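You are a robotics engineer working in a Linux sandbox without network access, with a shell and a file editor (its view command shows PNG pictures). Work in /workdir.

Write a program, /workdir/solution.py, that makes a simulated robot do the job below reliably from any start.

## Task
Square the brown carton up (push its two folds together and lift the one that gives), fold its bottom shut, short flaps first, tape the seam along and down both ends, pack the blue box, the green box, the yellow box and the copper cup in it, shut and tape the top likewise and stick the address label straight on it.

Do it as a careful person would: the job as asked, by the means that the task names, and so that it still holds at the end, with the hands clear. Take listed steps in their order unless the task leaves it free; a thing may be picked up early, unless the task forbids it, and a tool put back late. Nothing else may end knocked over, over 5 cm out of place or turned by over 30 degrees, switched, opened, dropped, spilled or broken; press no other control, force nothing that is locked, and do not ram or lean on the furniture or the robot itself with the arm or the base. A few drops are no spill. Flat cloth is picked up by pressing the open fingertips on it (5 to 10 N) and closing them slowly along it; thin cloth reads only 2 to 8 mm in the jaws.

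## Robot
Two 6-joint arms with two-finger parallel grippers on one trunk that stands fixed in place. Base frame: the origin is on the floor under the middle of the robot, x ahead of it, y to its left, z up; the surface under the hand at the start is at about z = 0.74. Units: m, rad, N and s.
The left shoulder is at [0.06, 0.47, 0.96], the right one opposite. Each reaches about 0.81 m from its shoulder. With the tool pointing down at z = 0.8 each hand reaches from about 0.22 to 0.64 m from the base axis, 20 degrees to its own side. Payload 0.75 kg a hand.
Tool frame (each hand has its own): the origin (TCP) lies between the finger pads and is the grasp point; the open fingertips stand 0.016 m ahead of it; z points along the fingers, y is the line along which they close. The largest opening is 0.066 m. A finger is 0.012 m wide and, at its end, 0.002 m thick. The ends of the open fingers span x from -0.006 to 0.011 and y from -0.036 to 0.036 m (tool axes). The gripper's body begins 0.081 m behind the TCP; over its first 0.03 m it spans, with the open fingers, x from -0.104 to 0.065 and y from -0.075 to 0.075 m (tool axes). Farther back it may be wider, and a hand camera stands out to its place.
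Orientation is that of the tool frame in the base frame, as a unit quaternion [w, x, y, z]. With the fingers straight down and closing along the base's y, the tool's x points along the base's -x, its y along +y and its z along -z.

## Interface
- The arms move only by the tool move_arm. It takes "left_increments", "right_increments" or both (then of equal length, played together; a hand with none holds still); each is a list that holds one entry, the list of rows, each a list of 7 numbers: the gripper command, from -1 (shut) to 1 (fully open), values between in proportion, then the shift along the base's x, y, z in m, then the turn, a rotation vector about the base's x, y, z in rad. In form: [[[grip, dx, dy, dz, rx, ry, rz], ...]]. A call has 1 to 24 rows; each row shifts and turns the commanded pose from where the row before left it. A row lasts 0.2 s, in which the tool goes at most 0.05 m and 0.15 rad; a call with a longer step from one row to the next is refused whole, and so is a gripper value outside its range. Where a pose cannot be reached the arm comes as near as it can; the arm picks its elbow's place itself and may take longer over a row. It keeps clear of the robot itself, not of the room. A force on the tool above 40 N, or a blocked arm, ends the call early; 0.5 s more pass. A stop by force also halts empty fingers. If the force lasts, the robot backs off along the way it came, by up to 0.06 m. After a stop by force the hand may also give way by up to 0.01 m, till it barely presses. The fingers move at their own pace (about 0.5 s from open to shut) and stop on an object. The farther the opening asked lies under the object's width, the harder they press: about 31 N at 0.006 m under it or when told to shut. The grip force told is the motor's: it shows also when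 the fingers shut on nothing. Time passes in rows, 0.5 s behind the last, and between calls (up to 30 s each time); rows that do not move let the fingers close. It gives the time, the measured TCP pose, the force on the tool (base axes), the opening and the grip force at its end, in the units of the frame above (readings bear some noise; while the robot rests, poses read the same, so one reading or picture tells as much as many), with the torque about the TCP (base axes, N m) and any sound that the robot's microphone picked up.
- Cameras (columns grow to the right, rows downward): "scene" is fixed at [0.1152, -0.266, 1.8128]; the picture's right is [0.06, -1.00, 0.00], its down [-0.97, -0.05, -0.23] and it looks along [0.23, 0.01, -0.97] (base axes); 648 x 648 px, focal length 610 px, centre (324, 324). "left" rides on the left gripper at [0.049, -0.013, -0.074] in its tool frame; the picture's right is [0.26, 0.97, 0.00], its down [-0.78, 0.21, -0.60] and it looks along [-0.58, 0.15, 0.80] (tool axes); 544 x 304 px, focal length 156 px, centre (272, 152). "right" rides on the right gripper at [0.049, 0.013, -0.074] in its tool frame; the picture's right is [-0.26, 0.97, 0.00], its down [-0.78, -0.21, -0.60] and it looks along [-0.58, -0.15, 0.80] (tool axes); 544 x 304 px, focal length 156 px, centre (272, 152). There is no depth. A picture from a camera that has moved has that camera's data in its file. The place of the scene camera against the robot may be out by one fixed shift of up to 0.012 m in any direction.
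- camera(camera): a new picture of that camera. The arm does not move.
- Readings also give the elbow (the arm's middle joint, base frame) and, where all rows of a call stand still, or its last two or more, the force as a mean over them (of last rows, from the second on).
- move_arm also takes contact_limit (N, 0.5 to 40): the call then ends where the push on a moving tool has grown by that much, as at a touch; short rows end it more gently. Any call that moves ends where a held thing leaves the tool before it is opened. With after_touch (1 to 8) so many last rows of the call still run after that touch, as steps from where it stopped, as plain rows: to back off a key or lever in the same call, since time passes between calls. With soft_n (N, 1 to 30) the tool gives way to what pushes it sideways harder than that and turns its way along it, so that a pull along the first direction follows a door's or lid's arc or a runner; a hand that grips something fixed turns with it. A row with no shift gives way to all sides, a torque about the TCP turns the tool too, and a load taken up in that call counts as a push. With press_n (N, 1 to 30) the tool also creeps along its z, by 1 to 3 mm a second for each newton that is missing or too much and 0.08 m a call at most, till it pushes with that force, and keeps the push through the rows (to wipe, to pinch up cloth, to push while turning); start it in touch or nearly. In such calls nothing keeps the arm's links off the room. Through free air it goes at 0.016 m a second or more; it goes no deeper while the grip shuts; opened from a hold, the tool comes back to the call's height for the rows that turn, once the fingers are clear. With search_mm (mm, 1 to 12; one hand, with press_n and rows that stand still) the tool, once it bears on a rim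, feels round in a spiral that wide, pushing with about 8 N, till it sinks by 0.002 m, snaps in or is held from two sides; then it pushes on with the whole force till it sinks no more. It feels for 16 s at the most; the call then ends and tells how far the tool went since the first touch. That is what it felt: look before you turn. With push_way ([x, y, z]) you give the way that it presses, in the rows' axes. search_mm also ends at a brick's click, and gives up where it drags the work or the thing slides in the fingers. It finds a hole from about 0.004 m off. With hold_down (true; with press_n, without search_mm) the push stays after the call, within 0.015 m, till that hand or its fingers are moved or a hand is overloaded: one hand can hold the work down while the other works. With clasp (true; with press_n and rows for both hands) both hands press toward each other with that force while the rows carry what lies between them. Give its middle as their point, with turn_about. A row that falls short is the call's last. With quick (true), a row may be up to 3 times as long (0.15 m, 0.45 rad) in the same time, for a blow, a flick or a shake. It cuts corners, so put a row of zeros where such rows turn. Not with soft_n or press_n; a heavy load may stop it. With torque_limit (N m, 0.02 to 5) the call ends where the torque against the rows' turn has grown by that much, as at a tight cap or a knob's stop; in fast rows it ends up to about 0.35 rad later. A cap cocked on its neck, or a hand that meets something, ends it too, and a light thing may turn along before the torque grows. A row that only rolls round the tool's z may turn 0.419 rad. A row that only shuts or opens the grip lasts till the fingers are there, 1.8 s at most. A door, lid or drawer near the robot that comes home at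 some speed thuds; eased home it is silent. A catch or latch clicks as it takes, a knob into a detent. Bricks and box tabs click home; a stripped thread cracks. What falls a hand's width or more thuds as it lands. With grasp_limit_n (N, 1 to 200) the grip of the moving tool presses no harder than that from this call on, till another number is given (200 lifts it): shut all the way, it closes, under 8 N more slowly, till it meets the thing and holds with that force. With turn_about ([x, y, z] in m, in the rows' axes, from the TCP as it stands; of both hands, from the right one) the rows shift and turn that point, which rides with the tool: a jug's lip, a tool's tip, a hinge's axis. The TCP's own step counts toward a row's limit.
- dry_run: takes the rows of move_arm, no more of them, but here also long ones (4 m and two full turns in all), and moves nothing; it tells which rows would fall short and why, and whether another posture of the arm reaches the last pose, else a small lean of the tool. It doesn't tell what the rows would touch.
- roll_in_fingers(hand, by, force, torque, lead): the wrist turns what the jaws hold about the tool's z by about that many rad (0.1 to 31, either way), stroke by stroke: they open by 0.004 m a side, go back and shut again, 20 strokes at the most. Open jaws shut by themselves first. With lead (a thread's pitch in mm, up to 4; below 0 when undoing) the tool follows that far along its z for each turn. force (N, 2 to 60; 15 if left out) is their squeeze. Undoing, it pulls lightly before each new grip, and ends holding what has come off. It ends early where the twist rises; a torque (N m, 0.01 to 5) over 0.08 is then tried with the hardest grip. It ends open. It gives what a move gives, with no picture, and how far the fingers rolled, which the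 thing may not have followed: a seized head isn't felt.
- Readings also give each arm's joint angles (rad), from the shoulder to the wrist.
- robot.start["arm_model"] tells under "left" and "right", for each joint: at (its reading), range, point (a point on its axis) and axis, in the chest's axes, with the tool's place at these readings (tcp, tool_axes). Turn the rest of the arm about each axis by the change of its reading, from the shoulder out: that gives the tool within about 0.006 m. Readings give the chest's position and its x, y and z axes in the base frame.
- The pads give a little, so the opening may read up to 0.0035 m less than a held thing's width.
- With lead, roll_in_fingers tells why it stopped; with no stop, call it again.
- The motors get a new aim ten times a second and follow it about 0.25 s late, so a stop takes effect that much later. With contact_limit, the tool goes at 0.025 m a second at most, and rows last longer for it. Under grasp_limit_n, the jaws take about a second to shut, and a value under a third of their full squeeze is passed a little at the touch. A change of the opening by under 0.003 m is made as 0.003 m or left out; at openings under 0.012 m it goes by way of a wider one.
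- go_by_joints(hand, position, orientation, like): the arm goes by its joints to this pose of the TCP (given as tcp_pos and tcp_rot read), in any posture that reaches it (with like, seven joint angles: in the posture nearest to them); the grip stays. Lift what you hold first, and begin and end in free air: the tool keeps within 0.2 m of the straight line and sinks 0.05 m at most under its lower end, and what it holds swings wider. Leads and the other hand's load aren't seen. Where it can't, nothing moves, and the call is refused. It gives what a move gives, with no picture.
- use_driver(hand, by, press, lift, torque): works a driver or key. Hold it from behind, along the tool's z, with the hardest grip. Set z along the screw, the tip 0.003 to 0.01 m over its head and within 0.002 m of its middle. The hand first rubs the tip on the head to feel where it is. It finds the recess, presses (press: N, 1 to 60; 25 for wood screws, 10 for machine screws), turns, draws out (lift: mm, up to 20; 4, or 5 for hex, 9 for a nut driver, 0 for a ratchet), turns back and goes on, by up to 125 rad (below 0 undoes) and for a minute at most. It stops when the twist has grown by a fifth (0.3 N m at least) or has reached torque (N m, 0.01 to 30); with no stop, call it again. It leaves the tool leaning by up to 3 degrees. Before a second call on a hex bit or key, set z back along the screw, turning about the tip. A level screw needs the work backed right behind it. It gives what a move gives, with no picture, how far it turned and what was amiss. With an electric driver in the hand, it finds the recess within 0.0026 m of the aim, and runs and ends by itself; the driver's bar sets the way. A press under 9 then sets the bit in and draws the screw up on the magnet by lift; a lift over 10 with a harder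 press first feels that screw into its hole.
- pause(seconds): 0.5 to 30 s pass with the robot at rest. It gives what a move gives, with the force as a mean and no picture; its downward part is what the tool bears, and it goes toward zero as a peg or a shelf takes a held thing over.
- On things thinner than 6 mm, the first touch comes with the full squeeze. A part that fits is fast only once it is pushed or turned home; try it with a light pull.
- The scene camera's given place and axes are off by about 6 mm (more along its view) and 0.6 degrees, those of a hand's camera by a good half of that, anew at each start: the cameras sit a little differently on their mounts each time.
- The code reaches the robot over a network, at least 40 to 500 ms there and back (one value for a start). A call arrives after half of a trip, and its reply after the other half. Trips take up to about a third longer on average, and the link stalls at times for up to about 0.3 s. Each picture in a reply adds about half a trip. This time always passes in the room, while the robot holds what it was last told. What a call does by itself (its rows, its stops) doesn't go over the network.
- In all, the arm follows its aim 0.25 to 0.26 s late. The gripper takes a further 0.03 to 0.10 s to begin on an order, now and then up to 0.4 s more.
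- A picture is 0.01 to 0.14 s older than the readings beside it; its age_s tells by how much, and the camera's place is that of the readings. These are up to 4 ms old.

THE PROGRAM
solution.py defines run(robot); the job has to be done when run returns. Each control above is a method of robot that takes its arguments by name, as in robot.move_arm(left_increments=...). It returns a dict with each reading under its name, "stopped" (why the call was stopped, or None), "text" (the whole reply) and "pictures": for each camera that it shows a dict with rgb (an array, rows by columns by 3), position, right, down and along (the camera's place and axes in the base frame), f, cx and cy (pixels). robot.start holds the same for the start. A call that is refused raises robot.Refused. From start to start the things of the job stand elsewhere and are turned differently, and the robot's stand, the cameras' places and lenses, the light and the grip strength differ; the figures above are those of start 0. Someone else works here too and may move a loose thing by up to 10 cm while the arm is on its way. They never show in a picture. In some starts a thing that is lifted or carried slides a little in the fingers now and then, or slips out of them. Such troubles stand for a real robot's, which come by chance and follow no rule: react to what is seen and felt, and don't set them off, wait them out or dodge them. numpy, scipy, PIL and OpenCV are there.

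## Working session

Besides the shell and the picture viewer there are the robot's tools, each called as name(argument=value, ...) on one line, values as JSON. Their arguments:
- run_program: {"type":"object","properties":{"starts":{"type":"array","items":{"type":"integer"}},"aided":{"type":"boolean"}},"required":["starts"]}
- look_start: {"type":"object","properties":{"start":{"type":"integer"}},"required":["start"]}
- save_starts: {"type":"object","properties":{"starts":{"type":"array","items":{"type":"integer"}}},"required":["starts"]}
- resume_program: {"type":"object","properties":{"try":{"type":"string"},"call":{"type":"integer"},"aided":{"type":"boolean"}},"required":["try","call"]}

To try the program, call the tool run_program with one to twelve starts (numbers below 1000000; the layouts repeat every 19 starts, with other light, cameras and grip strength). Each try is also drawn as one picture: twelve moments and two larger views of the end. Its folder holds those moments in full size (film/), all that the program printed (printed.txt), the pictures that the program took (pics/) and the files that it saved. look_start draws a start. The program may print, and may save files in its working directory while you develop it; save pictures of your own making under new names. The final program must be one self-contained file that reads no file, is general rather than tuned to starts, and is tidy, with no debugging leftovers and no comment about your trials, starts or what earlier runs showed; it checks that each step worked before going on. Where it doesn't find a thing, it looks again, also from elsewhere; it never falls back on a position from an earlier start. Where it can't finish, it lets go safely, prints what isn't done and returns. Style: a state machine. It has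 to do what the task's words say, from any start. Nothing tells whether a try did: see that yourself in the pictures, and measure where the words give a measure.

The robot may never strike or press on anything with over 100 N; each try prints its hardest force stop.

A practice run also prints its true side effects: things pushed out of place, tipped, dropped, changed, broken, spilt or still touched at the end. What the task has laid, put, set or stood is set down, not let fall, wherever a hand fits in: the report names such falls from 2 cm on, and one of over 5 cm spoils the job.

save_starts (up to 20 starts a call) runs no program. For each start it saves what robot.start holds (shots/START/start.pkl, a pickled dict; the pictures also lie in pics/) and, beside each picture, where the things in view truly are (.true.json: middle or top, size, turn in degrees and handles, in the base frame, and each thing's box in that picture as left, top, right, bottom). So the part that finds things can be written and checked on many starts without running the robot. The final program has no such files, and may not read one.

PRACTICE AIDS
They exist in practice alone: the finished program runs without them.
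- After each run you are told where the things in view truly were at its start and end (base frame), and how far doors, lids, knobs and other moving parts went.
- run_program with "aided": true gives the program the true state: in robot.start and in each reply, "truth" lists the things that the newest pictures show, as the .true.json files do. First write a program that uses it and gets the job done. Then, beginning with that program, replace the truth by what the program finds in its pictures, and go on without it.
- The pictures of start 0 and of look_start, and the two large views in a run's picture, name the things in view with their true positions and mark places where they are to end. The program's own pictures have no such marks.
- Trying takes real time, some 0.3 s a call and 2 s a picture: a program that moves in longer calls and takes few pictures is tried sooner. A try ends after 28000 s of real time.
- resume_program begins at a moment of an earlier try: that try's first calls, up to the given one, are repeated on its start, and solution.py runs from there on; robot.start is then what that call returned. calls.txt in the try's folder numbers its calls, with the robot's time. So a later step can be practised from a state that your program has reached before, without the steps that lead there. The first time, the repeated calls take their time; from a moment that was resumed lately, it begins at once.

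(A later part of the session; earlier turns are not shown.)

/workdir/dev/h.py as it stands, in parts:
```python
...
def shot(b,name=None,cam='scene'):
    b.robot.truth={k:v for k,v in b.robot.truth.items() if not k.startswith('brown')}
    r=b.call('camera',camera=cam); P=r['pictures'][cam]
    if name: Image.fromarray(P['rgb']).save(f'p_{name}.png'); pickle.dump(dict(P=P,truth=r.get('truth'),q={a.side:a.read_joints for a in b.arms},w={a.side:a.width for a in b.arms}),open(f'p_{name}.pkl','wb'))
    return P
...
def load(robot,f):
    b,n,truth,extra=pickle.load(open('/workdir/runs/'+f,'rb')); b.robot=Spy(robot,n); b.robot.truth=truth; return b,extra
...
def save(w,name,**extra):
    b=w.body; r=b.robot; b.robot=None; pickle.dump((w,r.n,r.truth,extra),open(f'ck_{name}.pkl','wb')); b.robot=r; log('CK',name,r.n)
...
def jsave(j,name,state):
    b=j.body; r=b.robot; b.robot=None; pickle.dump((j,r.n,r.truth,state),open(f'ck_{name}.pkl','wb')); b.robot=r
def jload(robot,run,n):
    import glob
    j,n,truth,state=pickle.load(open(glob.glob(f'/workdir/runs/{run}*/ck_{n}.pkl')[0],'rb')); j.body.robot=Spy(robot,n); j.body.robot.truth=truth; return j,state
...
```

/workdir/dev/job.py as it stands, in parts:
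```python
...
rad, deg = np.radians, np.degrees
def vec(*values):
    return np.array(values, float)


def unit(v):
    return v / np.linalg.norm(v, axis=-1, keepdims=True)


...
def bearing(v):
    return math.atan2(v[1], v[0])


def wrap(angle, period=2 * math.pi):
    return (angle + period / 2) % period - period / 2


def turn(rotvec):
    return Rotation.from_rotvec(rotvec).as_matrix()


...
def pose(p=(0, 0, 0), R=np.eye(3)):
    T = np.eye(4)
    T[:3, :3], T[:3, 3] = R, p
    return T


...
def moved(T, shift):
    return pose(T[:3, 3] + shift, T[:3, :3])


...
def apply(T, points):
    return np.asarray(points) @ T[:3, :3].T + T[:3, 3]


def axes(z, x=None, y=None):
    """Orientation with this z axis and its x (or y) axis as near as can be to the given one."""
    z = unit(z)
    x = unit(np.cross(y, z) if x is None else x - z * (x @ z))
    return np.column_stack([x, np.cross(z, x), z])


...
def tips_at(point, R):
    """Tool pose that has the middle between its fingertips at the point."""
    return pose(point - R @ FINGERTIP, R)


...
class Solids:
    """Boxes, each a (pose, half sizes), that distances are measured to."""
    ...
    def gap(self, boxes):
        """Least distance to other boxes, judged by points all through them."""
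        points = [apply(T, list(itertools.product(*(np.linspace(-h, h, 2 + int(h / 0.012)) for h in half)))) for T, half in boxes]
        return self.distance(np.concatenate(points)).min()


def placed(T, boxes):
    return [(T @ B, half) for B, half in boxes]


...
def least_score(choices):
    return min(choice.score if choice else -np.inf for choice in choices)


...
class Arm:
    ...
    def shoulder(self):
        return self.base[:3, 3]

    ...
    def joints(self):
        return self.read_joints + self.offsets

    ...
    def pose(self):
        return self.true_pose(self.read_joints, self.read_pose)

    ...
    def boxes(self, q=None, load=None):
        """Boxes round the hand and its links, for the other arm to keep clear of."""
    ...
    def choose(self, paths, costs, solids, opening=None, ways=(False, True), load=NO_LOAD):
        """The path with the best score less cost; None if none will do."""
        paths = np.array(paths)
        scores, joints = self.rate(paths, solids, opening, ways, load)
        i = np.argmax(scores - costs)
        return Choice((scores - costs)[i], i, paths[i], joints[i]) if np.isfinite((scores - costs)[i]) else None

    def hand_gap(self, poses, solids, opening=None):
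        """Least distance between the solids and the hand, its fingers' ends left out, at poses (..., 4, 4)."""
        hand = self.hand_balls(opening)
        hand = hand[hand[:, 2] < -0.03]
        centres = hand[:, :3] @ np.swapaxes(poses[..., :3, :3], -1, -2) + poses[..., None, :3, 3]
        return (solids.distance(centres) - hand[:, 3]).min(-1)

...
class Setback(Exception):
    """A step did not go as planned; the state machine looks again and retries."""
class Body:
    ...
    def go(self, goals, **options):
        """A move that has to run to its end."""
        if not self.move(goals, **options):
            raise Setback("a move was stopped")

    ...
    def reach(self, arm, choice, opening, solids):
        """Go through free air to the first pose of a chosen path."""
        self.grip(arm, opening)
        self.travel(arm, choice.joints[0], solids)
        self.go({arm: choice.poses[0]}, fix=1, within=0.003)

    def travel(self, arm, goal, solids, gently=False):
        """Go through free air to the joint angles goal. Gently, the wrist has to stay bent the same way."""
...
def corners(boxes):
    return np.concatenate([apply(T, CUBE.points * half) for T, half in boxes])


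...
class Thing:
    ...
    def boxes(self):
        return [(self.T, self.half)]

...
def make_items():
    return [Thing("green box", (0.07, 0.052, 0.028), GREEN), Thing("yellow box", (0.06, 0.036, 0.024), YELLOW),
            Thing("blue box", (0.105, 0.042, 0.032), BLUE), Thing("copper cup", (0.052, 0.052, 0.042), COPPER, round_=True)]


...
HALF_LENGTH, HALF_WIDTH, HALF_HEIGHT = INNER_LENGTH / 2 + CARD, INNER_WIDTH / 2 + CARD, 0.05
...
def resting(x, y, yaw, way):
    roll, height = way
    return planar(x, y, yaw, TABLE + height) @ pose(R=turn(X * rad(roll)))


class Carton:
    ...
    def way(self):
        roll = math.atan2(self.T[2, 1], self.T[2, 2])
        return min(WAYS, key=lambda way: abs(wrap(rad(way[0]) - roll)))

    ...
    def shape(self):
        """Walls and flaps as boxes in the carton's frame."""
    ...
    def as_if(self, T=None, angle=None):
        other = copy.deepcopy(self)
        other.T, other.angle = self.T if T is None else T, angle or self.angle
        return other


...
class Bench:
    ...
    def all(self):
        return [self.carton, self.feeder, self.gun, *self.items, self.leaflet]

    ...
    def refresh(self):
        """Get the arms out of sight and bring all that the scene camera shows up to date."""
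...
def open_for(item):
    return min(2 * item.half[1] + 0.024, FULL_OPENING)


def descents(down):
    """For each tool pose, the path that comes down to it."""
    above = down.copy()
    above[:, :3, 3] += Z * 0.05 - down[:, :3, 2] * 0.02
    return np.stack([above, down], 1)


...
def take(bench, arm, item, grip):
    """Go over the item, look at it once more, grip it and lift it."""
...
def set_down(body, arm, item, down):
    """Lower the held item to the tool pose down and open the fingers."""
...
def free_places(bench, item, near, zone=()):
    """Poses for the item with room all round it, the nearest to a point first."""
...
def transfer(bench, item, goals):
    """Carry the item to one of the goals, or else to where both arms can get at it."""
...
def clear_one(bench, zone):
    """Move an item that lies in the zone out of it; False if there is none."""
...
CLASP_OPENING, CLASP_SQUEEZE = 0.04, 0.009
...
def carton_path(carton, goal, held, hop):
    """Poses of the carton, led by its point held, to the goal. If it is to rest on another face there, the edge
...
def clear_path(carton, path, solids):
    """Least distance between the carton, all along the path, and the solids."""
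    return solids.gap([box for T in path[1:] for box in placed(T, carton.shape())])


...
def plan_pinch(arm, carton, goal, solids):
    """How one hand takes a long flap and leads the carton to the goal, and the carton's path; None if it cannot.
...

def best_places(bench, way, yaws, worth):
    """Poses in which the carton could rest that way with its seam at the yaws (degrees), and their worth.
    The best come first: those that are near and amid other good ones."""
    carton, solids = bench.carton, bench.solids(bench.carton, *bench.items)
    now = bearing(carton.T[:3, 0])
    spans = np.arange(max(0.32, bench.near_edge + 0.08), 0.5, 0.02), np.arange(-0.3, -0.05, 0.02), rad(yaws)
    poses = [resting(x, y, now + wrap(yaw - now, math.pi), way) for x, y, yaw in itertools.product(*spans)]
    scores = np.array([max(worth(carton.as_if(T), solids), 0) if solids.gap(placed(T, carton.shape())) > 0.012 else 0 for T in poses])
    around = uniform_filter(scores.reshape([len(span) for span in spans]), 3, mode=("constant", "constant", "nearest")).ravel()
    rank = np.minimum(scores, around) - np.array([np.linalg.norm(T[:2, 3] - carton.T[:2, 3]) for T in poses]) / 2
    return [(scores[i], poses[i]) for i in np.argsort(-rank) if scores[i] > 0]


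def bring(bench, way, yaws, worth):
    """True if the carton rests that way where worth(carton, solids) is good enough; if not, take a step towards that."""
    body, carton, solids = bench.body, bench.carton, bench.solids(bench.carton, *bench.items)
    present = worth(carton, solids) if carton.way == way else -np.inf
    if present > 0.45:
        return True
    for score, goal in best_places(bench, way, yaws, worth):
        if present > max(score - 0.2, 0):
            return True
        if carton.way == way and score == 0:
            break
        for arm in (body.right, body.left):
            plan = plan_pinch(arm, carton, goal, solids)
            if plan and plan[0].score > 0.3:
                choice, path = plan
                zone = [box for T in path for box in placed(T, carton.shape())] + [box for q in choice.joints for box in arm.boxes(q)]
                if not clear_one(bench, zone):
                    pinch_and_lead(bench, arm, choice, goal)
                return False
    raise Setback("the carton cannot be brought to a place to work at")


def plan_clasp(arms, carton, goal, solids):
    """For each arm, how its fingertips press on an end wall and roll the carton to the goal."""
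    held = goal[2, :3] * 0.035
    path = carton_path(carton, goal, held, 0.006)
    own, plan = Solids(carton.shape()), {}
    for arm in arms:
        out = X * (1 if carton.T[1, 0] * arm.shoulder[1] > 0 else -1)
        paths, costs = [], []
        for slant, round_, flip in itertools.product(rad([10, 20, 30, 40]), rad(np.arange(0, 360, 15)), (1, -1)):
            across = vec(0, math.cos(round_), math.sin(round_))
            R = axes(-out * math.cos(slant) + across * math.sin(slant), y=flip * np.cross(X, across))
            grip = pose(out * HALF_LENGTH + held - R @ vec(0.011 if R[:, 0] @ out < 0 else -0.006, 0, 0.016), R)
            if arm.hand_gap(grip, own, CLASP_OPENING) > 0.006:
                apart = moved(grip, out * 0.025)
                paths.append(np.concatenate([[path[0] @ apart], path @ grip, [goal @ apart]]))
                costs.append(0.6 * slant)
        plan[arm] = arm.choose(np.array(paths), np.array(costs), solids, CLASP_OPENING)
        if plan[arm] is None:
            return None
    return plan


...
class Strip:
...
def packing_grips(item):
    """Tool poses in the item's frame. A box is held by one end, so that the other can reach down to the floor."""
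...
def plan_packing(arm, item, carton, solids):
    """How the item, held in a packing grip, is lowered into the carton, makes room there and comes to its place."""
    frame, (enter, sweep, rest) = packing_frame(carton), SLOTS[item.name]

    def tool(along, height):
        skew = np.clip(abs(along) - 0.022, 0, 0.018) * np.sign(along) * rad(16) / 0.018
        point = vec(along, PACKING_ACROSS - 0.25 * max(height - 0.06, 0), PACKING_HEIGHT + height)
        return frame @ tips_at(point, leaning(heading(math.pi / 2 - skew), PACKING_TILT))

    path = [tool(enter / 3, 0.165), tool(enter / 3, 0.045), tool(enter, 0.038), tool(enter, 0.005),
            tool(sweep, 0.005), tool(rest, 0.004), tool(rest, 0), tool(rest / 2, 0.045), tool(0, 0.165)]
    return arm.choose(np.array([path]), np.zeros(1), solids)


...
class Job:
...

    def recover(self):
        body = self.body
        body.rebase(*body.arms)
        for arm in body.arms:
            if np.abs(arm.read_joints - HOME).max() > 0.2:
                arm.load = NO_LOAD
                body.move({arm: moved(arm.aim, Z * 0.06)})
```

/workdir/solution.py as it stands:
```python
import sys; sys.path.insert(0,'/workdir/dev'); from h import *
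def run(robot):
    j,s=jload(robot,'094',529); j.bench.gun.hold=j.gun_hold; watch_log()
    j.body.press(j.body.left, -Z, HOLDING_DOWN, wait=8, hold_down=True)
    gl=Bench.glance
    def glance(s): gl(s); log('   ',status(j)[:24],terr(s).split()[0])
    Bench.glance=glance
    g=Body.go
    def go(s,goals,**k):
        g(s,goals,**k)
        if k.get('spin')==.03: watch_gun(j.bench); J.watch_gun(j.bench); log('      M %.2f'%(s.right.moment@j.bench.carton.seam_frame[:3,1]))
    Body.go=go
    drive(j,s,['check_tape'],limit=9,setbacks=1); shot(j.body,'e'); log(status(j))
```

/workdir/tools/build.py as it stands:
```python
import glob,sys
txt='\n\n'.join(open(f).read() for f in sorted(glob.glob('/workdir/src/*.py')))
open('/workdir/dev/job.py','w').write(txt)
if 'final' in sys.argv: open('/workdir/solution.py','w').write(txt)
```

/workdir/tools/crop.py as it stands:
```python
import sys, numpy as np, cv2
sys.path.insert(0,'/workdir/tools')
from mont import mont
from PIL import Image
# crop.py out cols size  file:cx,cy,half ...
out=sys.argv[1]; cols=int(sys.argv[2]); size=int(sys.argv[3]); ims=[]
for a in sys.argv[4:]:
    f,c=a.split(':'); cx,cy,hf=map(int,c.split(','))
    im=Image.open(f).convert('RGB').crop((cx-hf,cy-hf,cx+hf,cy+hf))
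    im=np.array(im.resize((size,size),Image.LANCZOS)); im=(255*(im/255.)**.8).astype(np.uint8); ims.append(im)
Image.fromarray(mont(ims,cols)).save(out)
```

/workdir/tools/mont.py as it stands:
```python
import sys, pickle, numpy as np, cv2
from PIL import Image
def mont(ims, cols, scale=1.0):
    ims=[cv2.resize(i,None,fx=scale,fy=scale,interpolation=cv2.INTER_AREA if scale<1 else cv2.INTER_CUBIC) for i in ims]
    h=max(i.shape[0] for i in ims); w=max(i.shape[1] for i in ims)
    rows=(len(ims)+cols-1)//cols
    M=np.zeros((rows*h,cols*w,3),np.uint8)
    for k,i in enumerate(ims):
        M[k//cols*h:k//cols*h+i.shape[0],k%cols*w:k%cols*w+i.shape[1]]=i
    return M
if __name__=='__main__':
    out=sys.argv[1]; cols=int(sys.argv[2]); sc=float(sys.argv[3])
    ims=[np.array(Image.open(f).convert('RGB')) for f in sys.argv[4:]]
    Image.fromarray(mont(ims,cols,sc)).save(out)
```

```bash
cd /workdir; cd runs/096_start0; python3 /workdir/tools/crop.py /workdir/view/a.png 1 560 p_e.png:300,315,85; cd ../071*; cat solution.py | cut -c1-220; cat log.txt | cut -c1-160 | tail -22
```

```text
import sys; sys.path.insert(0,'/workdir/dev')
from h import *
def run(robot):
    s=Spy(robot,505); s.start=s.pause(seconds=.5); b=Body(s); b.left.opening=.03; b.right.opening=.05
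    shot(b)
    env=FURNITURE+tbox(b,*ITEMS,'label feeder')+[(pose((.37,-.617,.769)),(.16,.065,.029)),(pose((.68,-.2,.87),turn(Y*.35)),(.03,.22,.16))]
    c=Carton(K(.371,-.217,-49,0)); c.short[BOTTOM]=c.long[BOTTOM]=math.pi/2
    shot(b,'b'); g=K(.41,-.22,-60,-90); plan=plan_clasp(b.arms,c,g,Solids(env))
    def f():
        shot(b); Tt=b.robot.truth.get('brown carton',{}); log(b.robot.n,mm(Tt.get('centre',[0,0,0])),Tt.get('tilt'),*[f"| {a.side[0]} e {mm(a.pose[:3,3]-a.aim[:3,3])}" for a in b.arms])
    un=trace(b,f)
    try:
        clasp_and_lead(b,plan,Solids(env)+c.boxes())
        shot(b,'b'); cent(b); c.T=true_carton(b,g); log('is',mm(c.T[:3,3]),deg(bearing(c.T[:3,0]))); ck(b,'b',c=c,env=env)
        L=b.left; b.travel(L,vec(0.984,0.4,0.8,0,1.787,0.981),Solids(env)+c.boxes())
        g=K(.36,-.24,-42,180); ch=plan_pinch(b.right,c,TOP,g,Solids(env)); log(ch.score,ch.joints[0])
        pinch_and_lead(b,b.right,ch,Solids(env)+c.boxes())
        shot(b,'c'); cent(b); c.T=true_carton(b,g); log('is',mm(c.T[:3,3]),deg(bearing(c.T[:3,0]))); ck(b,'c',c=c,env=env)
    except Setback as e: log('SETBACK',e); shot(b,'c'); cent(b)
551 438,-211,898 178 | l e -1,7,-1 | r e 9,-17,-2
553 433,-204,895 180 | l e 3,5,-12 | r e -1,4,-2
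556 433,-204,895 180 | l e 3,3,1 | r e -2,-1,-13
557  c(433,-204,895)y-60t180 ktf(356,-249,742)=0 kw(433,-204,742)=90 fbf(477,-179,857)=90 ftf(356,-249,891)=6 ltf(304,-150,818)=0 lw(377,-107,818)=90 rtf(415,-3
is 433,-204,818 -59.99999999999999
CK b 557
0.8821902754903828 [-0.0437  0.5012  2.69    1.7886  1.5815 -1.6192]
570 433,-204,895 180 | l e 0,-2,-4 | r e -1,0,-1
574 433,-204,895 180 | l e 0,-2,-5 | r e 1,0,-2
578 434,-204,895 180 | l e 0,-2,-6 | r e 1,1,2
581 406,-226,901 173 | l e 1,-1,-6 | r e 0,0,-0
584 377,-249,903 165 | l e 1,-1,-6 | r e -1,-1,0
587 357,-270,916 168 | l e 1,-1,-6 | r e 2,-1,2
590 388,-237,901 149 | l e 1,-1,-7 | r e 0,1,4
593 425,-203,882 130 | l e 1,-1,-7 | r e 5,2,4
596 393,-211,798 92 | l e 1,-1,-7 | r e -3,-1,-14
599 414,-192,791 78 | l e 1,-2,-7 | r e 5,1,13
602 416,-189,790 74 | l e 1,-2,-7 | r e 6,2,13
606 404,-199,792 90 | l e 1,-2,-9 | r e 3,3,-3
607  c(404,-199,792)y-42t90 ktf(301,-313,881)=-0 kw(301,-313,793)=90 fbf(379,-228,742)=90 ftf(402,-201,881)=5 ltf(270,-182,877)=1 lw(270,-181,792)=90 rbf(407,-3
is 353,-256,792 -42.0
CK c 607
```

View /workdir/view/a.png

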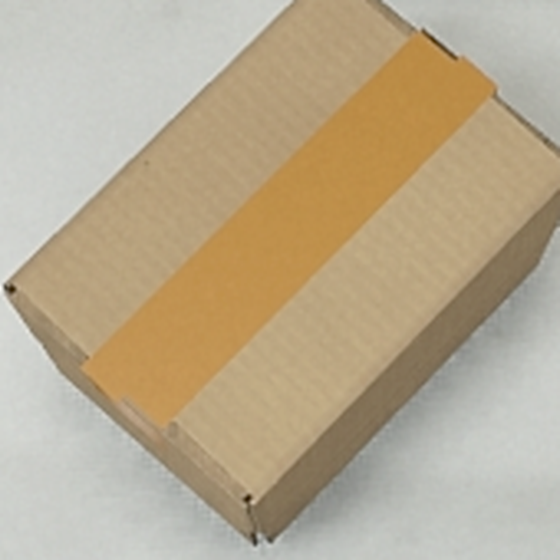

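```bash
cd /workdir
python3 - <<'E'
p='/workdir/src/60_turning.py'; s=open(p).read()
s=s[:s.index('def plan_clasp')]
bring=s[s.index('def bring'):]; s=s[:s.index('def best_places')]+'''def plan_clasp(arm, carton, path, held, solids):
    """How the fingertips of one hand press on an end wall, at the height of the point held, all along the carton's path."""
    own, out, paths, costs = Solids(carton.shape()), X * np.sign(carton.T[1, 0] * arm.shoulder[1]), [], []
    for slant, round_, flip in itertools.product(rad([10, 20, 30, 40]), rad(np.arange(0, 360, 15)), (1, -1)):
        across = vec(0, math.cos(round_), math.sin(round_))
        R = axes(-out * math.cos(slant) + across * math.sin(slant), y=flip * np.cross(X, across))
        grip = pose(out * HALF_LENGTH + held - R @ vec(0.011 if R[:, 0] @ out < 0 else -0.006, 0, 0.016), R)
        if arm.hand_gap(grip, own, CLASP_OPENING) > 0.006:
            apart = moved(grip, out * 0.025)
            paths.append(np.concatenate([[path[0] @ apart], path @ grip, [path[-1] @ apart]]))
            costs.append(0.6 * slant)
    return arm.choose(paths, np.array(costs), solids, CLASP_OPENING)


def clasp_and_lead(bench, plan, goal):
    body = bench.body

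    def axis(i):
        return unit(plan[body.left].poses[i, :3, 3] - plan[body.right].poses[i, :3, 3])

    def hands(i, gap):
        return {arm: moved(choice.poses[i], -arm.sign * gap * axis(i)) for arm, choice in plan.items()}

    for arm, choice in plan.items():
        body.reach(arm, choice, CLASP_OPENING, bench.solids())
    body.go(hands(1, 0.012), fix=1)
    body.go(hands(1, 0.003), pace=0.005, fix=1, within=0.0015)
    for i in range(1, len(plan[body.left].poses) - 1):
        body.go(hands(i, -CLASP_SQUEEZE), pace=0.008, fix=1, within=0.002, loose=axis(i))
    bench.carton.T = goal
    body.go(hands(-2, 0.008), pace=0.005)
    body.go(hands(-1, 0.005), pace=0.01, fix=1, within=0.004)


def swept(carton, path, plan):
    """The boxes that the carton and the arms take up on their way."""
    return ([box for T in path for box in placed(T, carton.shape())]
            + [box for arm, choice in plan.items() for q in choice.joints for box in arm.boxes(q)])


def lay_on_side(bench):
    """Roll the carton, between both hands, from its legs onto a long wall, with its open end towards the robot."""
    body, carton, solids = bench.body, bench.carton, bench.solids(bench.carton, *bench.items)
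    now, goals, best = bearing(carton.T[:3, 0]), [], (0, None)
    for x, y, yaw in itertools.product(np.arange(0.37, 0.5, 0.02), np.arange(-0.26, -0.11, 0.03), rad([-45, -55, -65, -75])):
        both = [resting(x, y, now + wrap(yaw - now, math.pi), way) for way in (ON_FRONT, ON_BACK)]
        goals.append(max(both, key=lambda T: T[0, 2]))
    for goal in sorted(goals, key=lambda T: np.linalg.norm(T[:2, 3] - carton.T[:2, 3]) + 0.1 * abs(wrap(bearing(T[:3, 0]) - now))):
        held = goal[2, :3] * 0.035
        path, lying = carton_path(carton, goal, held, 0.006), carton.as_if(goal)
        if clear_path(carton, path, solids) < 0.012 or corners(lying.boxes())[:, 0].min() < bench.near_edge - 0.01:
            continue
        plan = {arm: plan_clasp(arm, carton, path, held, solids) for arm in body.arms}
        score = least_score(plan.values())
        if score > best[0] and any(plan_pinch(body.right, lying, T, solids) for T in standing_near(lying, UPRIGHT)):
            best = (score, (path, plan))
            if score > 0.6:
                break
    if best[1] is None:
        raise Setback("there is no room to turn the carton over")
    path, plan = best[1]
    if not clear_one(bench, swept(carton, path, plan)):
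        clasp_and_lead(bench, plan, path[-1])


def standing_near(carton, way):
    """Poses near by in which the lying carton could be stood up."""
    x, y = carton.T[:2, 3]
    return [resting(x + dx, y + dy, bearing(carton.T[:3, 0]) + spin, way)
            for dx, dy, spin in itertools.product((-0.03, 0, -0.06), (0, -0.04, 0.04), rad([0, 20, -20])) if x + dx > 0.33]


'''+s[s.index('def best_places'):]+bring
s=s.replace('''                zone = [box for T in path for box in placed(T, carton.shape())] + [box for q in choice.joints for box in arm.boxes(q)]
                if not clear_one(bench, zone):''','''                if not clear_one(bench, swept(carton, path, {arm: choice})):''')
s=s.replace('''    for score, goal in best_places(bench, way, yaws, worth):
        if present > max(score - 0.2, 0):
            return True
        if carton.way == way and score == 0:
            break
''','''    if {carton.way, way} == {BOTTOM_UP, UPRIGHT}:
        lay_on_side(bench)
        return False
    anywhere = [(0, T) for T in standing_near(carton, way) if carton.way != way]
    for score, goal in best_places(bench, way, yaws, worth) + anywhere:
        if present > max(score - 0.2, 0):
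            return True
''')
open(p,'w').write(s.rstrip()+'\n')

p='/workdir/src/70_packing.py'; s=open(p).read()
s=s.replace("tool(enter, 0.005),\n            tool(sweep, 0.005), tool(rest, 0.004)","tool(enter, 0.009),\n            tool(sweep, 0.009), tool(rest, 0.007)")
s=s.replace("    return arm.choose(np.array([path]), np.zeros(1), solids)\n",'''    return arm.choose([path], 0, solids, ways=(False,))


def packing_grip(arm, item, T, solids):
    """The grip in which the arm can take the item at the pose T to pack it, or None."""
    grips = packing_grips(item)
    choice = arm.choose(descents(T @ grips), 0, solids, open_for(item), ways=(False,))
    return grips[choice.index] if choice and choice.score > 0.5 else None


def pack(bench, item):
    """Take one step towards having the item in the carton; True when it is in."""
    body, arm, carton, solids = bench.body, bench.body.right, bench.carton, bench.solids(item)
    grip = packing_grip(arm, item, item.T, solids)
    if grip is None:
        transfer(bench, item, (T for T in free_places(bench, item, vec(0.34, -0.03, 0))
                               if all(packing_grip(arm, item, moved(T, Y * shift), solids) is not None for shift in (0.012, -0.005))))
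        return False
    choice = plan_packing(arm, item, carton, bench.solids(carton, item))
    take(bench, arm, item, grip)
    body.travel(arm, choice.joints[0], solids, gently=True)
    body.go({arm: choice.poses[0]}, fix=2, within=0.002)
    for T in choice.poses[1:6]:
        body.go({arm: T}, pace=0.008, fix=2, within=0.0015)
    set_down(body, arm, item, choice.poses[6])
    item.T = choice.poses[6] @ np.linalg.inv(grip)
    for T in choice.poses[7:]:
        body.go({arm: T}, pace=0.012, fix=1, within=0.002)
    return True
''')
open(p,'w').write(s)
def sub(p,a,b,n=1):
    p='/workdir/src/'+p; s=open(p).read(); assert a in s,(p,a); open(p,'w').write(s.replace(a,b,n))
sub('90_job.py','''    def recover(self):''','''    def check_tape(self):
        self.bench.refresh()
        if self.bench.carton.rigid:
            return "label"
        self.bench.carton.rigid = True
        return "pack"

    def packing_worth(self, carton, solids):
        return least_score(plan_packing(self.body.right, item, carton, solids) for item in make_items())

    def pack(self):
        bench = self.bench
        bench.refresh()
        if not bench.items:
            return "fold_short"
        if bring(bench, UPRIGHT, range(-30, 11, 8), self.packing_worth) and pack(bench, bench.items[0]):
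            bench.items.pop(0)
        return "pack"

    def recover(self):''')
E
python3 tools/build.py; cat > /tmp/t23.py <<'E'
import sys; sys.path.insert(0,'/workdir/dev'); from v import *
import job as J
j=off('096',608); w=j.bench; b=j.body; C=w.carton; C.rigid=True
J.clasp_and_lead=lambda bench,plan,goal:(print('clasp',mm(goal[:2,3]),deg(bearing(goal[:3,0])),[(c.score,deg(c.joints[0])) for c in plan.values()]),setattr(C,'T',goal))
J.pinch_and_lead=lambda bench,arm,ch,goal:(print('pinch',arm.side,mm(goal[:3,3]),deg(bearing(goal[:3,0])),ch.score),setattr(C,'T',goal))
J.clear_one=lambda bench,zone:print(' clear',[i.name for i in bench.items if Solids(zone).gap(i.boxes())<.014])
for k in range(4):
    t0=time.time(); r=bring(w,UPRIGHT,range(-30,11,8),j.packing_worth); print(r,time.time()-t0)
    if r: break
P=best_places(w,UPRIGHT,range(-30,11,8),j.packing_worth)
for yaw in (-30,-14,2):
  print(yaw)
  for x in np.arange(.32,.47,.04): print('%.2f'%x,' '.join('%d'%min(9,10*sum(s for s,T in P if abs(T[0,3]-x)<.009 and abs(T[1,3]-y)<.001 and abs(deg(bearing(T[:3,0]))-yaw)<1)) for y in np.arange(-.3,-.05,.02)))
for it in w.items: print(it.name,packing_grip(b.right,it,it.T,w.solids(it)) is not None)
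E
python3 /tmp/t23.py
```

```text
 clear ['green box', 'yellow box', 'blue box']
clasp 450,-230 -65.0 [(np.float64(0.23511575980803143), array([ 84.07,  44.94,  87.25,  57.67, -37.44,  -9.1 ])), (np.float64(0.581120979521361), array([-12.37,  48.82,  94.8 ,  72.73, 102.44, -55.73]))]
False 10.453262567520142
 clear []
pinch right 420,-200,792 -6.000000000000009 0.6148695668223689
False 4.660095691680908
True 0.004851341247558594
-30
0.32 0 0 0 0 0 0 0 0 0 0 0 0 0
0.36 3 3 3 3 4 4 4 5 6 7 8 9 9
0.40 6 6 6 6 6 6 7 7 8 9 9 9 9
0.44 0 0 0 0 0 0 9 9 9 9 9 9 9
-14
0.32 0 0 0 0 0 0 0 0 0 0 0 0 0
0.36 7 7 7 7 7 7 7 8 8 9 9 9 9
0.40 9 9 9 9 9 9 9 9 9 9 9 9 9
0.44 0 0 0 0 9 9 9 9 9 9 9 9 9
2
0.32 9 9 9 8 8 8 9 9 9 9 9 9 9
0.36 9 9 9 9 9 9 9 9 9 9 9 9 9
0.40 9 9 9 9 9 9 9 9 9 9 9 9 0
0.44 9 9 9 9 9 9 9 9 9 9 9 9 0
green box False
yellow box False
blue box False
copper cup True
```

```bash
cd /workdir; cat > /tmp/t24.py <<'E'
import sys; sys.path.insert(0,'/workdir/dev'); from v import *
import job as J
j=off('096',608); w=j.bench; b=j.body; C=w.carton; C.rigid=True
S=w.solids(C,*w.items); now=bearing(C.T[:3,0]); print(w.near_edge,mm(w.feeder.T[:2,3]),[mm(i.T[:2,3]) for i in w.items])
for yaw in (-35,-45,-55,-65,-75,-85):
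  print('yaw',yaw)
  for x in (.39,.42,.45):
    row=[]
    for y in (-.24,-.2,-.16,-.12):
        goal=max([resting(x,y,now+wrap(rad(yaw)-now,math.pi),way) for way in (ON_FRONT,ON_BACK)],key=lambda T:T[0,2]); held=goal[2,:3]*.035; path=carton_path(C,goal,held,.006); ly=C.as_if(goal)
        pl=[plan_clasp(a,C,path,held,S) for a in b.arms]
        row.append('%4d %4d %s %s'%(1000*clear_path(C,path,S),1000*(corners(ly.boxes())[:,0].min()-w.near_edge),'/'.join('%.1f'%c.score if c else ' - ' for c in pl),'P' if any(plan_pinch(b.right,ly,T,S) for T in standing_near(ly,UPRIGHT)) else '-'))
    print('  ',x,' | '.join(row))
goal=max([resting(.45,-.23,now+wrap(rad(-65)-now,math.pi),way) for way in (ON_FRONT,ON_BACK)],key=lambda T:T[0,2]); held=goal[2,:3]*.035; path=carton_path(C,goal,held,.006)
c=plan_clasp(b.left,C,path,held,S); why(b.left,c.poses,S,.04,fl=True); print(c.poses[[1,-2],:3,2])
E
python3 /tmp/t24.py
```

```text
0.18800000000000008 551,80 ['316,134', '412,38', '392,161', '237,65']
yaw -35
   0.39   -2   34  - / -  P |   -2   34 0.3/ -  P |   -2   34 0.4/ -  P |   -2   34 0.4/ -  P
   0.42   19   64  - / -  P |   19   64  - / -  P |   19   64 0.5/ -  P |   19   64 0.6/ -  P
   0.45   11   94  - / -  P |   11   94 0.2/ -  P |   18   94 0.4/ -  P |   40   94 0.5/ -  P
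yaw -45
   0.39  -10   31 0.1/ -  P |  -10   31 0.2/ -  P |  -10   31 0.3/ -  P |  -10   31 0.5/ -  P
   0.42    4   61 0.1/ -  P |    4   61 0.3/ -  P |    4   61 0.3/ -  P |    4   61 0.3/ -  P
   0.45   16   91 0.3/ -  P |   16   91 0.3/ -  P |   16   91 0.3/ -  P |   27   91 0.3/ -  P
yaw -55
   0.39  -12   33 0.3/0.7 - |  -12   33 0.3/0.7 - |  -12   33 0.3/0.7 - |  -12   33 0.3/0.7 -
   0.42    3   63 0.3/-0.0 P |    3   63 0.3/-0.0 P |    3   63 0.3/-0.0 P |    3   63 0.3/-0.0 P
   0.45   18   93 0.3/ -  P |   18   93 0.3/ -  P |   18   93 0.3/ -  P |   18   93 0.3/ -  P
yaw -65
   0.39  -11   39 0.3/0.7 - |  -11   39 0.3/0.7 - |  -11   39 0.3/0.7 - |  -11   39 0.3/0.7 -
   0.42    0   69 0.3/0.7 P |    0   69 0.3/0.7 P |    0   69 0.3/0.7 P |    0   69 0.3/0.7 P
   0.45   15   99 0.2/0.6 P |   15   99  - /0.6 P |   15   99 0.0/0.6 P |   15   99 0.2/0.6 P
yaw -75
   0.39  -10   50 0.3/0.6 P |  -10   50 0.3/0.7 P |  -10   50 0.3/0.7 P |  -10   50 0.3/0.7 P
   0.42   -1   80 0.0/0.6 P |   -1   80  - /0.7 P |   -1   80  - /0.7 P |   -1   80  - /0.7 P
   0.45   17  110  - /0.7 P |   17  110  - /0.7 P |   17  110  - /0.7 P |   17  110  - /0.7 P
yaw -85
   0.39   -5   66  - /0.6 - |   -5   66  - /0.7 - |   -5   66  - /0.7 - |   -5   66  - /0.7 -
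   0.42    1   96  - /0.6 P |    1   96  - /0.7 P |    1   96  - /0.7 P |    1   96  - /0.7 P
   0.45   20  126  - /0.6 P |   20  126  - /0.7 P |   20  126  - /0.7 P |   20  126  - /0.7 P
 spare 128,110,110,129,145,155,151,126,124,117,107,94,93,116 
 gap 9,9,13,32,48,58,68,82,96,79,36,12,12,12
 q4 58,59,60,47,32,12,-9,-31,-35,-36,-36,-35,-34,-34
 q5 -37,-35,-34,-33,-33,-33,-35,-39,-46,-53,-59,-64,-65,-69
 q6 -9,-12,-13,5,26,48,72,96,109,121,131,141,141,139
[[ 0.59 -0.75 -0.3 ]
 [ 0.13 -0.98  0.17]]
```

```bash
cd /workdir; cat dev/layouts.py; ls shots | tr '\n' ' '; ls shots/0 shots/0/pics; nproc; python3 -c "
import json,glob
for t in json.load(open(glob.glob('shots/0/pics/*scene*.true.json')[0])) if 1 else 0:
    print(t) if isinstance(t,dict) and t['name'] in('leaflet','address label','label feeder') else 0" | cut -c1-300
```

```text
from v import *
import json,glob
EDGE={1:.23,2:.235,7:.225,14:.24,16:.28}
def truth_of(s):
    Tt={}
    for f in glob.glob(f'/workdir/shots/{s}/pics/*.true.json'):
        j=json.load(open(f))
        for t in (j if isinstance(j,list) else j['things']): Tt[t['name']]=t
    for f in glob.glob('/workdir/runs/*/ck_s.pkl')+glob.glob('/workdir/runs/079*/data.pkl'):
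        if int(f.split('start')[1].split('/')[0])%19==s:
            d=pickle.load(open(f,'rb')); Tt.update(d['truth'] if isinstance(d,dict) else d[2])
    return Tt
class Fake:
    def __init__(s,start): s.start=start
def bench(s):
    Tt=truth_of(s); b=Body(Fake(pickle.load(open(f'/workdir/shots/{s}/start.pkl','rb')))); w=Bench(b); w.unknown=[]; w.near_edge=EDGE.get(s,.2)
    w.area=(GRID[...,0]>w.near_edge-.02)&(GRID[...,0]<.75)&(GRID[...,1]<.45)
    for a in b.arms: a.read_joints=HOME.copy(); a.read_pose=a.reading(HOME); b.rebase(a)
    if 'brown carton' not in Tt:
        f=Tt.get('brown carton left top flap') or Tt['brown carton back top flap']; yaw=bearing(-vec(*f['axis'])) if f['axis'][1]>0 else bearing(vec(*f['axis']))
        Tt['brown carton']=dict(centre=list(vec(*Tt['brown carton left wall']['centre'])+heading(yaw)*.035),yaw=deg(yaw))
    miss=[n for n in('red tape gun','label feeder','leaflet') if n not in Tt]
    for n in miss: Tt[n]=dict(centre=[.45,-.9 if 'gun' in n else .9,0],yaw=0)
    w.carton,w.items,w.feeder,w.gun=true_things(Tt); t=Tt['leaflet']; LT=planar(*t['centre'][:2],rad(t['yaw']+90))@pose(X*-.0965)
    b.note(b.robot.start); V=[View(w.cameras[a],b.robot.start['pictures'][w.cameras[a].name],[ROBOT_PLATE]+[x for o in b.arms if o is not a for x in o.boxes()]) for a in(None,*b.arms)]
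    w.find_table(V[0]); ok=w.search(w.leaflet,V[0]); msg=f"{s} edge {w.near_edge:.3f} leaflet {ok and mm(w.leaflet.T[:2,3])} true {mm(LT[:2,3])}"
    if 'leaflet' not in miss: w.leaflet.T=LT
    for n,t in(('red tape gun',w.gun),('label feeder',w.feeder)):
        if n in miss: t.T=None; r=[v.search(t,t.guesses(.4,-.5 if 'gun' in n else .2),w.area,[]) for v in V[:1]]; msg+=f' {n} {r[0]:.2f} {mm(t.T[:2,3])}'
    if s in(8,10,15,17,18): w.gun.T=w.gun.at(*{8:(.43,-.48),10:(.43,-.47),15:(.41,-.47),17:(.46,-.51),18:(.5,-.5)}[s],0)
    w.leaflet.T=planar(*w.leaflet.T[:2,3],0)
    print(msg[:0],end=''); b.robot=None
    for a in b.arms: a.read_joints=HOME.copy(); a.read_pose=a.reading(HOME); b.rebase(a)
    return w
def plot(w,extra=(),sc=420):
    im=np.full((int(.7*sc),int(1.25*sc),3),235,np.uint8); px=lambda P:np.int32(np.stack([(.48-P[:,1])*sc,(.82-P[:,0])*sc],1))
    cv2.line(im,*map(tuple,px(np.array([[w.near_edge,1],[w.near_edge,-1]]))),(0,0,0))
    for t,c in [(t,{'g':(0,160,0),'y':(220,200,0),'b':(0,60,220),'co':(200,90,30),'ca':(170,130,80),'t':(220,0,0)}.get(t.name[0] if t.name[0]!='c' else t.name[:2],(70,70,70))) for t in w.known()]:
        for B in t.boxes(): cv2.fillConvexPoly(im,cv2.convexHull(px(corners([B]))),c)
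    for B,c in extra: cv2.polylines(im,[cv2.convexHull(px(corners([B])))],True,c)
    return im
if __name__=='__main__':
    W=[bench(s) for s in range(19)]; pickle.dump(W,open('/workdir/dev/layouts.pkl','wb'))
    Image.fromarray(mont([plot(w,sc=310) for w in W],4)).save('/workdir/view/a.png')
0 1 10 11 12 13 14 15 16 17 18 2 3 4 5 6 7 8 9 shots/0:
pics
start.pkl

shots/0/pics:
000_left.json
000_left.png
000_left.true.json
000_right.json
000_right.png
000_right.true.json
000_scene.json
000_scene.png
000_scene.true.json
2
```

```bash
cd /workdir; cat > solution.py <<'E'
import sys; sys.path.insert(0,'/workdir/dev'); from h import *
def run(robot):
    j,s=jload(robot,'096',608); bench=j.bench; body=j.body; left,right=body.arms
    bench.refresh(); Lb=bench.feeder.label; S=bench.solids(bench.feeder)
    paths=[];costs=[]
    for t,flip in itertools.product(rad([25,32,40]),(1,-1)):
        R=Lb[:3,:3]@axes(-X*math.cos(t)-Z*math.sin(t),y=flip*Z); T=tips_at(apply(Lb,X*.044),R)
        paths.append([moved(T,Lb[:3,0]*.04+Z*.04),moved(T,Lb[:3,0]*.035),T,moved(T,Lb[:3,0]*.05+Z*.06)]); costs.append(t)
    ch=left.choose(paths,np.array(costs),S,.03); log(ch.score,ch.index,deg(ch.joints))
    def eye(e,t):
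        c=bench.cameras[right].mount; out=[]
        for a in range(0,360,15):
            out.append([pose(e,axes(t-e,x=vec(.3,.2,1))@turn(Z*rad(a)))@np.linalg.inv(c)])
        return right.choose(out,0,bench.solids()+[b for q in ch.joints for b in left.boxes(q)])
    def L(tag):
        shot(body,tag+'l','left'); shot(body,tag+'s'); t=body.robot.truth['address label']; log(body.robot.n,tag,t,'w',mm([left.width]),'F',ff(left.force))
    body.reach(left,ch,.03,bench.solids()); L('a')
    body.go({left:ch.poses[1]},fix=2); L('b')
    body.go({left:ch.poses[2]},pace=.005,fix=2); L('c'); jsave(j,body.robot.n,'x')
    body.grip(left,0); L('d')
    body.go({left:moved(ch.poses[2],Lb[:3,0]*.02+Z*.03)},pace=.005,fix=1); L('e')
    body.go({left:moved(ch.poses[2],Lb[:3,0]*.05+Z*.12)},pace=.005,fix=1); L('f'); jsave(j,body.robot.n,'x')
E
```

```text
(no output)
```

resume_program(try="096_start0", call=608, aided=true)

```text
start 0: the program ran to its end; ended at 789 s after 33 calls; force stops 0; side effects: spares label is still touched; picture: runs/097_start0/film.png
truly, at the start (base frame, m): brown carton middle [0.371, -0.263, 0.742], turned -81.0 degrees; blue box middle [0.393, 0.156, 0.756], turned 113.0 degrees; brown carton inside top [0.327, -0.271, 0.818], turned -81.0 degrees; green box middle [0.287, -0.033, 0.754], turned 15.0 degrees; yellow box middle [0.393, -0.022, 0.752], turned 109.0 degrees; copper cup middle [0.239, 0.062, 0.761], turned 165.0 degrees; address label middle [0.525, 0.078, 0.815], turned -94.0 degrees; brown carton back wall middle [0.395, -0.411, 0.751], turned to 178.0 degrees (shut 90.0, open 0.0); brown carton back bottom flap middle [0.308, -0.426, 0.751], turned to 0.0 degrees (shut 90.0, open 0.0); brown carton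 back top flap middle [0.483, -0.396, 0.751], turned to 0.0 degrees (shut 90.0, open 0.0); red tape gun middle [0.397, -0.602, 0.769], turned 6.0 degrees; brown carton front bottom flap middle [0.283, -0.278, 0.742], turned to 0.0 degrees (shut 90.0, open 0.0); label feeder middle [0.551, 0.076, 0.777], turned -94.0 degrees; brown carton front top flap middle [0.458, -0.249, 0.742], turned to 0.0 degrees (shut 90.0, open 0.0); brown carton left wall middle [0.365, -0.229, 0.748], turned to 2.0 degrees (shut 90.0, open 0.0); brown carton left bottom flap middle [0.281, -0.243, 0.748], turned to 0.0 degrees (shut 90.0, open 0.0)
truly, at the end (base frame, m): brown carton middle [0.327, -0.295, 0.866], turned -40.0 degrees; blue box middle [0.393, 0.156, 0.756], turned 113.0 degrees; brown carton inside top [0.376, -0.236, 0.911], turned -40.0 degrees; green box middle [0.317, 0.132, 0.754], turned 120.0 degrees; yellow box middle [0.413, 0.034, 0.752], turned 90.0 degrees; copper cup middle [0.239, 0.062, 0.761], turned 165.0 degrees; address label middle [0.464, 0.081, 0.913], turned -94.0 degrees; label feeder middle [0.551, 0.076, 0.777], turned -94.0 degrees; brown carton back wall middle [0.422, -0.173, 0.866], turned to 88.0 degrees (shut 90.0, open 0.0); brown carton back bottom flap middle [0.397, -0.203, 0.917], turned to 90.3 degrees (shut 90.0, open 0.0); brown carton left bottom flap middle [0.319, -0.185, 0.913], turned to 90.0 degrees (shut 90.0, open 0.0); brown carton left wall middle [0.289, -0.162, 0.866], turned to 92.0 degrees (shut 90.0, open 0.0); brown carton back top flap middle [0.421, -0.174, 0.778], turned to 1.1 degrees (shut 90.0, open 0.0); brown carton left top flap middle [0.289, -0.162, 0.782], turned to 0.0 degrees (shut 90.0, open 0.0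); brown carton front bottom flap middle [0.351, -0.265, 0.917], turned to 90.2 degrees (shut 90.0, open 0.0); brown carton right bottom flap middle [0.43, -0.283, 0.913], turned to 90.0 degrees (shut 90.0, open 0.0)
truly, parts that move: brown carton back wall turns from 90 (shut) to 0 (open) degrees: 178 at the start, 87.9 to 178 on the way, 88 at the end; brown carton back bottom flap turns from 90 (shut) to 0 (open) degrees: 0 at the start, 0 to 90.3 on the way, 90.3 at the end; brown carton back top flap turns from 90 (shut) to 0 (open) degrees: 0 at the start, 0 to 1.1 on the way, 1.1 at the end; brown carton front bottom flap turns from 90 (shut) to 0 (open) degrees: 0 at the start, 0 to 90.3 on the way, 90.2 at the end; brown carton front top flap turns from 90 (shut) to 0 (open) degrees: 0 at the start, 0 to 3.2 on the way, 1.5 at the end; brown carton left wall turns from 90 (shut) to 0 (open) degrees: 2 at the start, 2 to 92.1 on the way, 92 at the end; brown carton left bottom flap turns from 90 (shut) to 0 (open) degrees: 0 at the start, 0 to 90.3 on the way, 90 at the end; brown carton right bottom flap turns from 90 (shut) to 0 (open) degrees: 90 at the start, 90 to 90.3 on the way, 90 at the end
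```

```bash
cd /workdir; cd $(ls -d runs/*|tail -1); pwd; cat log.txt | tr -d "'" | cut -c1-330; tail -3 printed.txt; python3 /workdir/tools/mont.py /workdir/view/a.png 2 1.1 p_al.png p_bl.png p_cl.png p_dl.png p_el.png p_fl.png
```

```text
/workdir/runs/097_start0
0.5636676870014177 0 [[  63.4131   34.2416  104.5227  -94.8073   51.6981   43.9   ]
 [  62.8376   40.4027  103.0334  -98.9424   51.8986   49.8583]
 [  58.8966   42.5892   97.9672 -100.0353   49.03     46.6961]
 [  64.6104   30.8264  105.8398  -92.2484   52.3732   41.1809]]
620 a {name: address label, centre: [0.525, 0.078, 0.815], size: [0.076, 0.114, 0.0], yaw: -94.0, tilt: 0, foot_top_z: [0.814, 0.816]} w 30 F -4,6,3
625 b {name: address label, centre: [0.525, 0.078, 0.815], size: [0.076, 0.114, 0.0], yaw: -94.0, tilt: 0, foot_top_z: [0.814, 0.816]} w 30 F -1,2,2
630 c {name: address label, centre: [0.525, 0.078, 0.815], size: [0.076, 0.114, 0.0], yaw: -94.0, tilt: 0, foot_top_z: [0.814, 0.816]} w 30 F -4,8,3
633 d {name: address label, centre: [0.526, 0.078, 0.821], size: [0.076, 0.114, 0.0], yaw: -94.0, tilt: 0, foot_top_z: [0.815, 0.827]} w 1 F -6,6,10
637 e {name: address label, centre: [0.503, 0.08, 0.834], size: [0.076, 0.114, 0.0], yaw: -94.0, tilt: 20, foot_top_z: [0.815, 0.853]} w 0 F 5,-7,-6
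641 f {name: address label, centre: [0.464, 0.081, 0.913], size: [0.076, 0.114, 0.0], yaw: -94.0, tilt: 39, foot_top_z: [0.88, 0.945]} w 0 F 5,-9,-3
```

```bash
cd /workdir/runs/097_start0; python3 /workdir/tools/mont.py /workdir/view/a.png 2 1.0 p_bl.png p_cl.png p_dl.png p_fl.png; python3 /workdir/tools/crop.py /workdir/view/b.png 3 360 p_cs.png:140,215,60 p_es.png:140,215,60 p_fs.png:125,225,60; python3 - <<'E'
from PIL import Image
a=Image.open('/workdir/view/a.png');b=Image.open('/workdir/view/b.png');c=Image.new('RGB',(max(a.width,b.width),a.height+b.height));c.paste(a,(0,0));c.paste(b,(0,a.height));c.save('/workdir/view/a.png')
E
```

```text
(no output)
```

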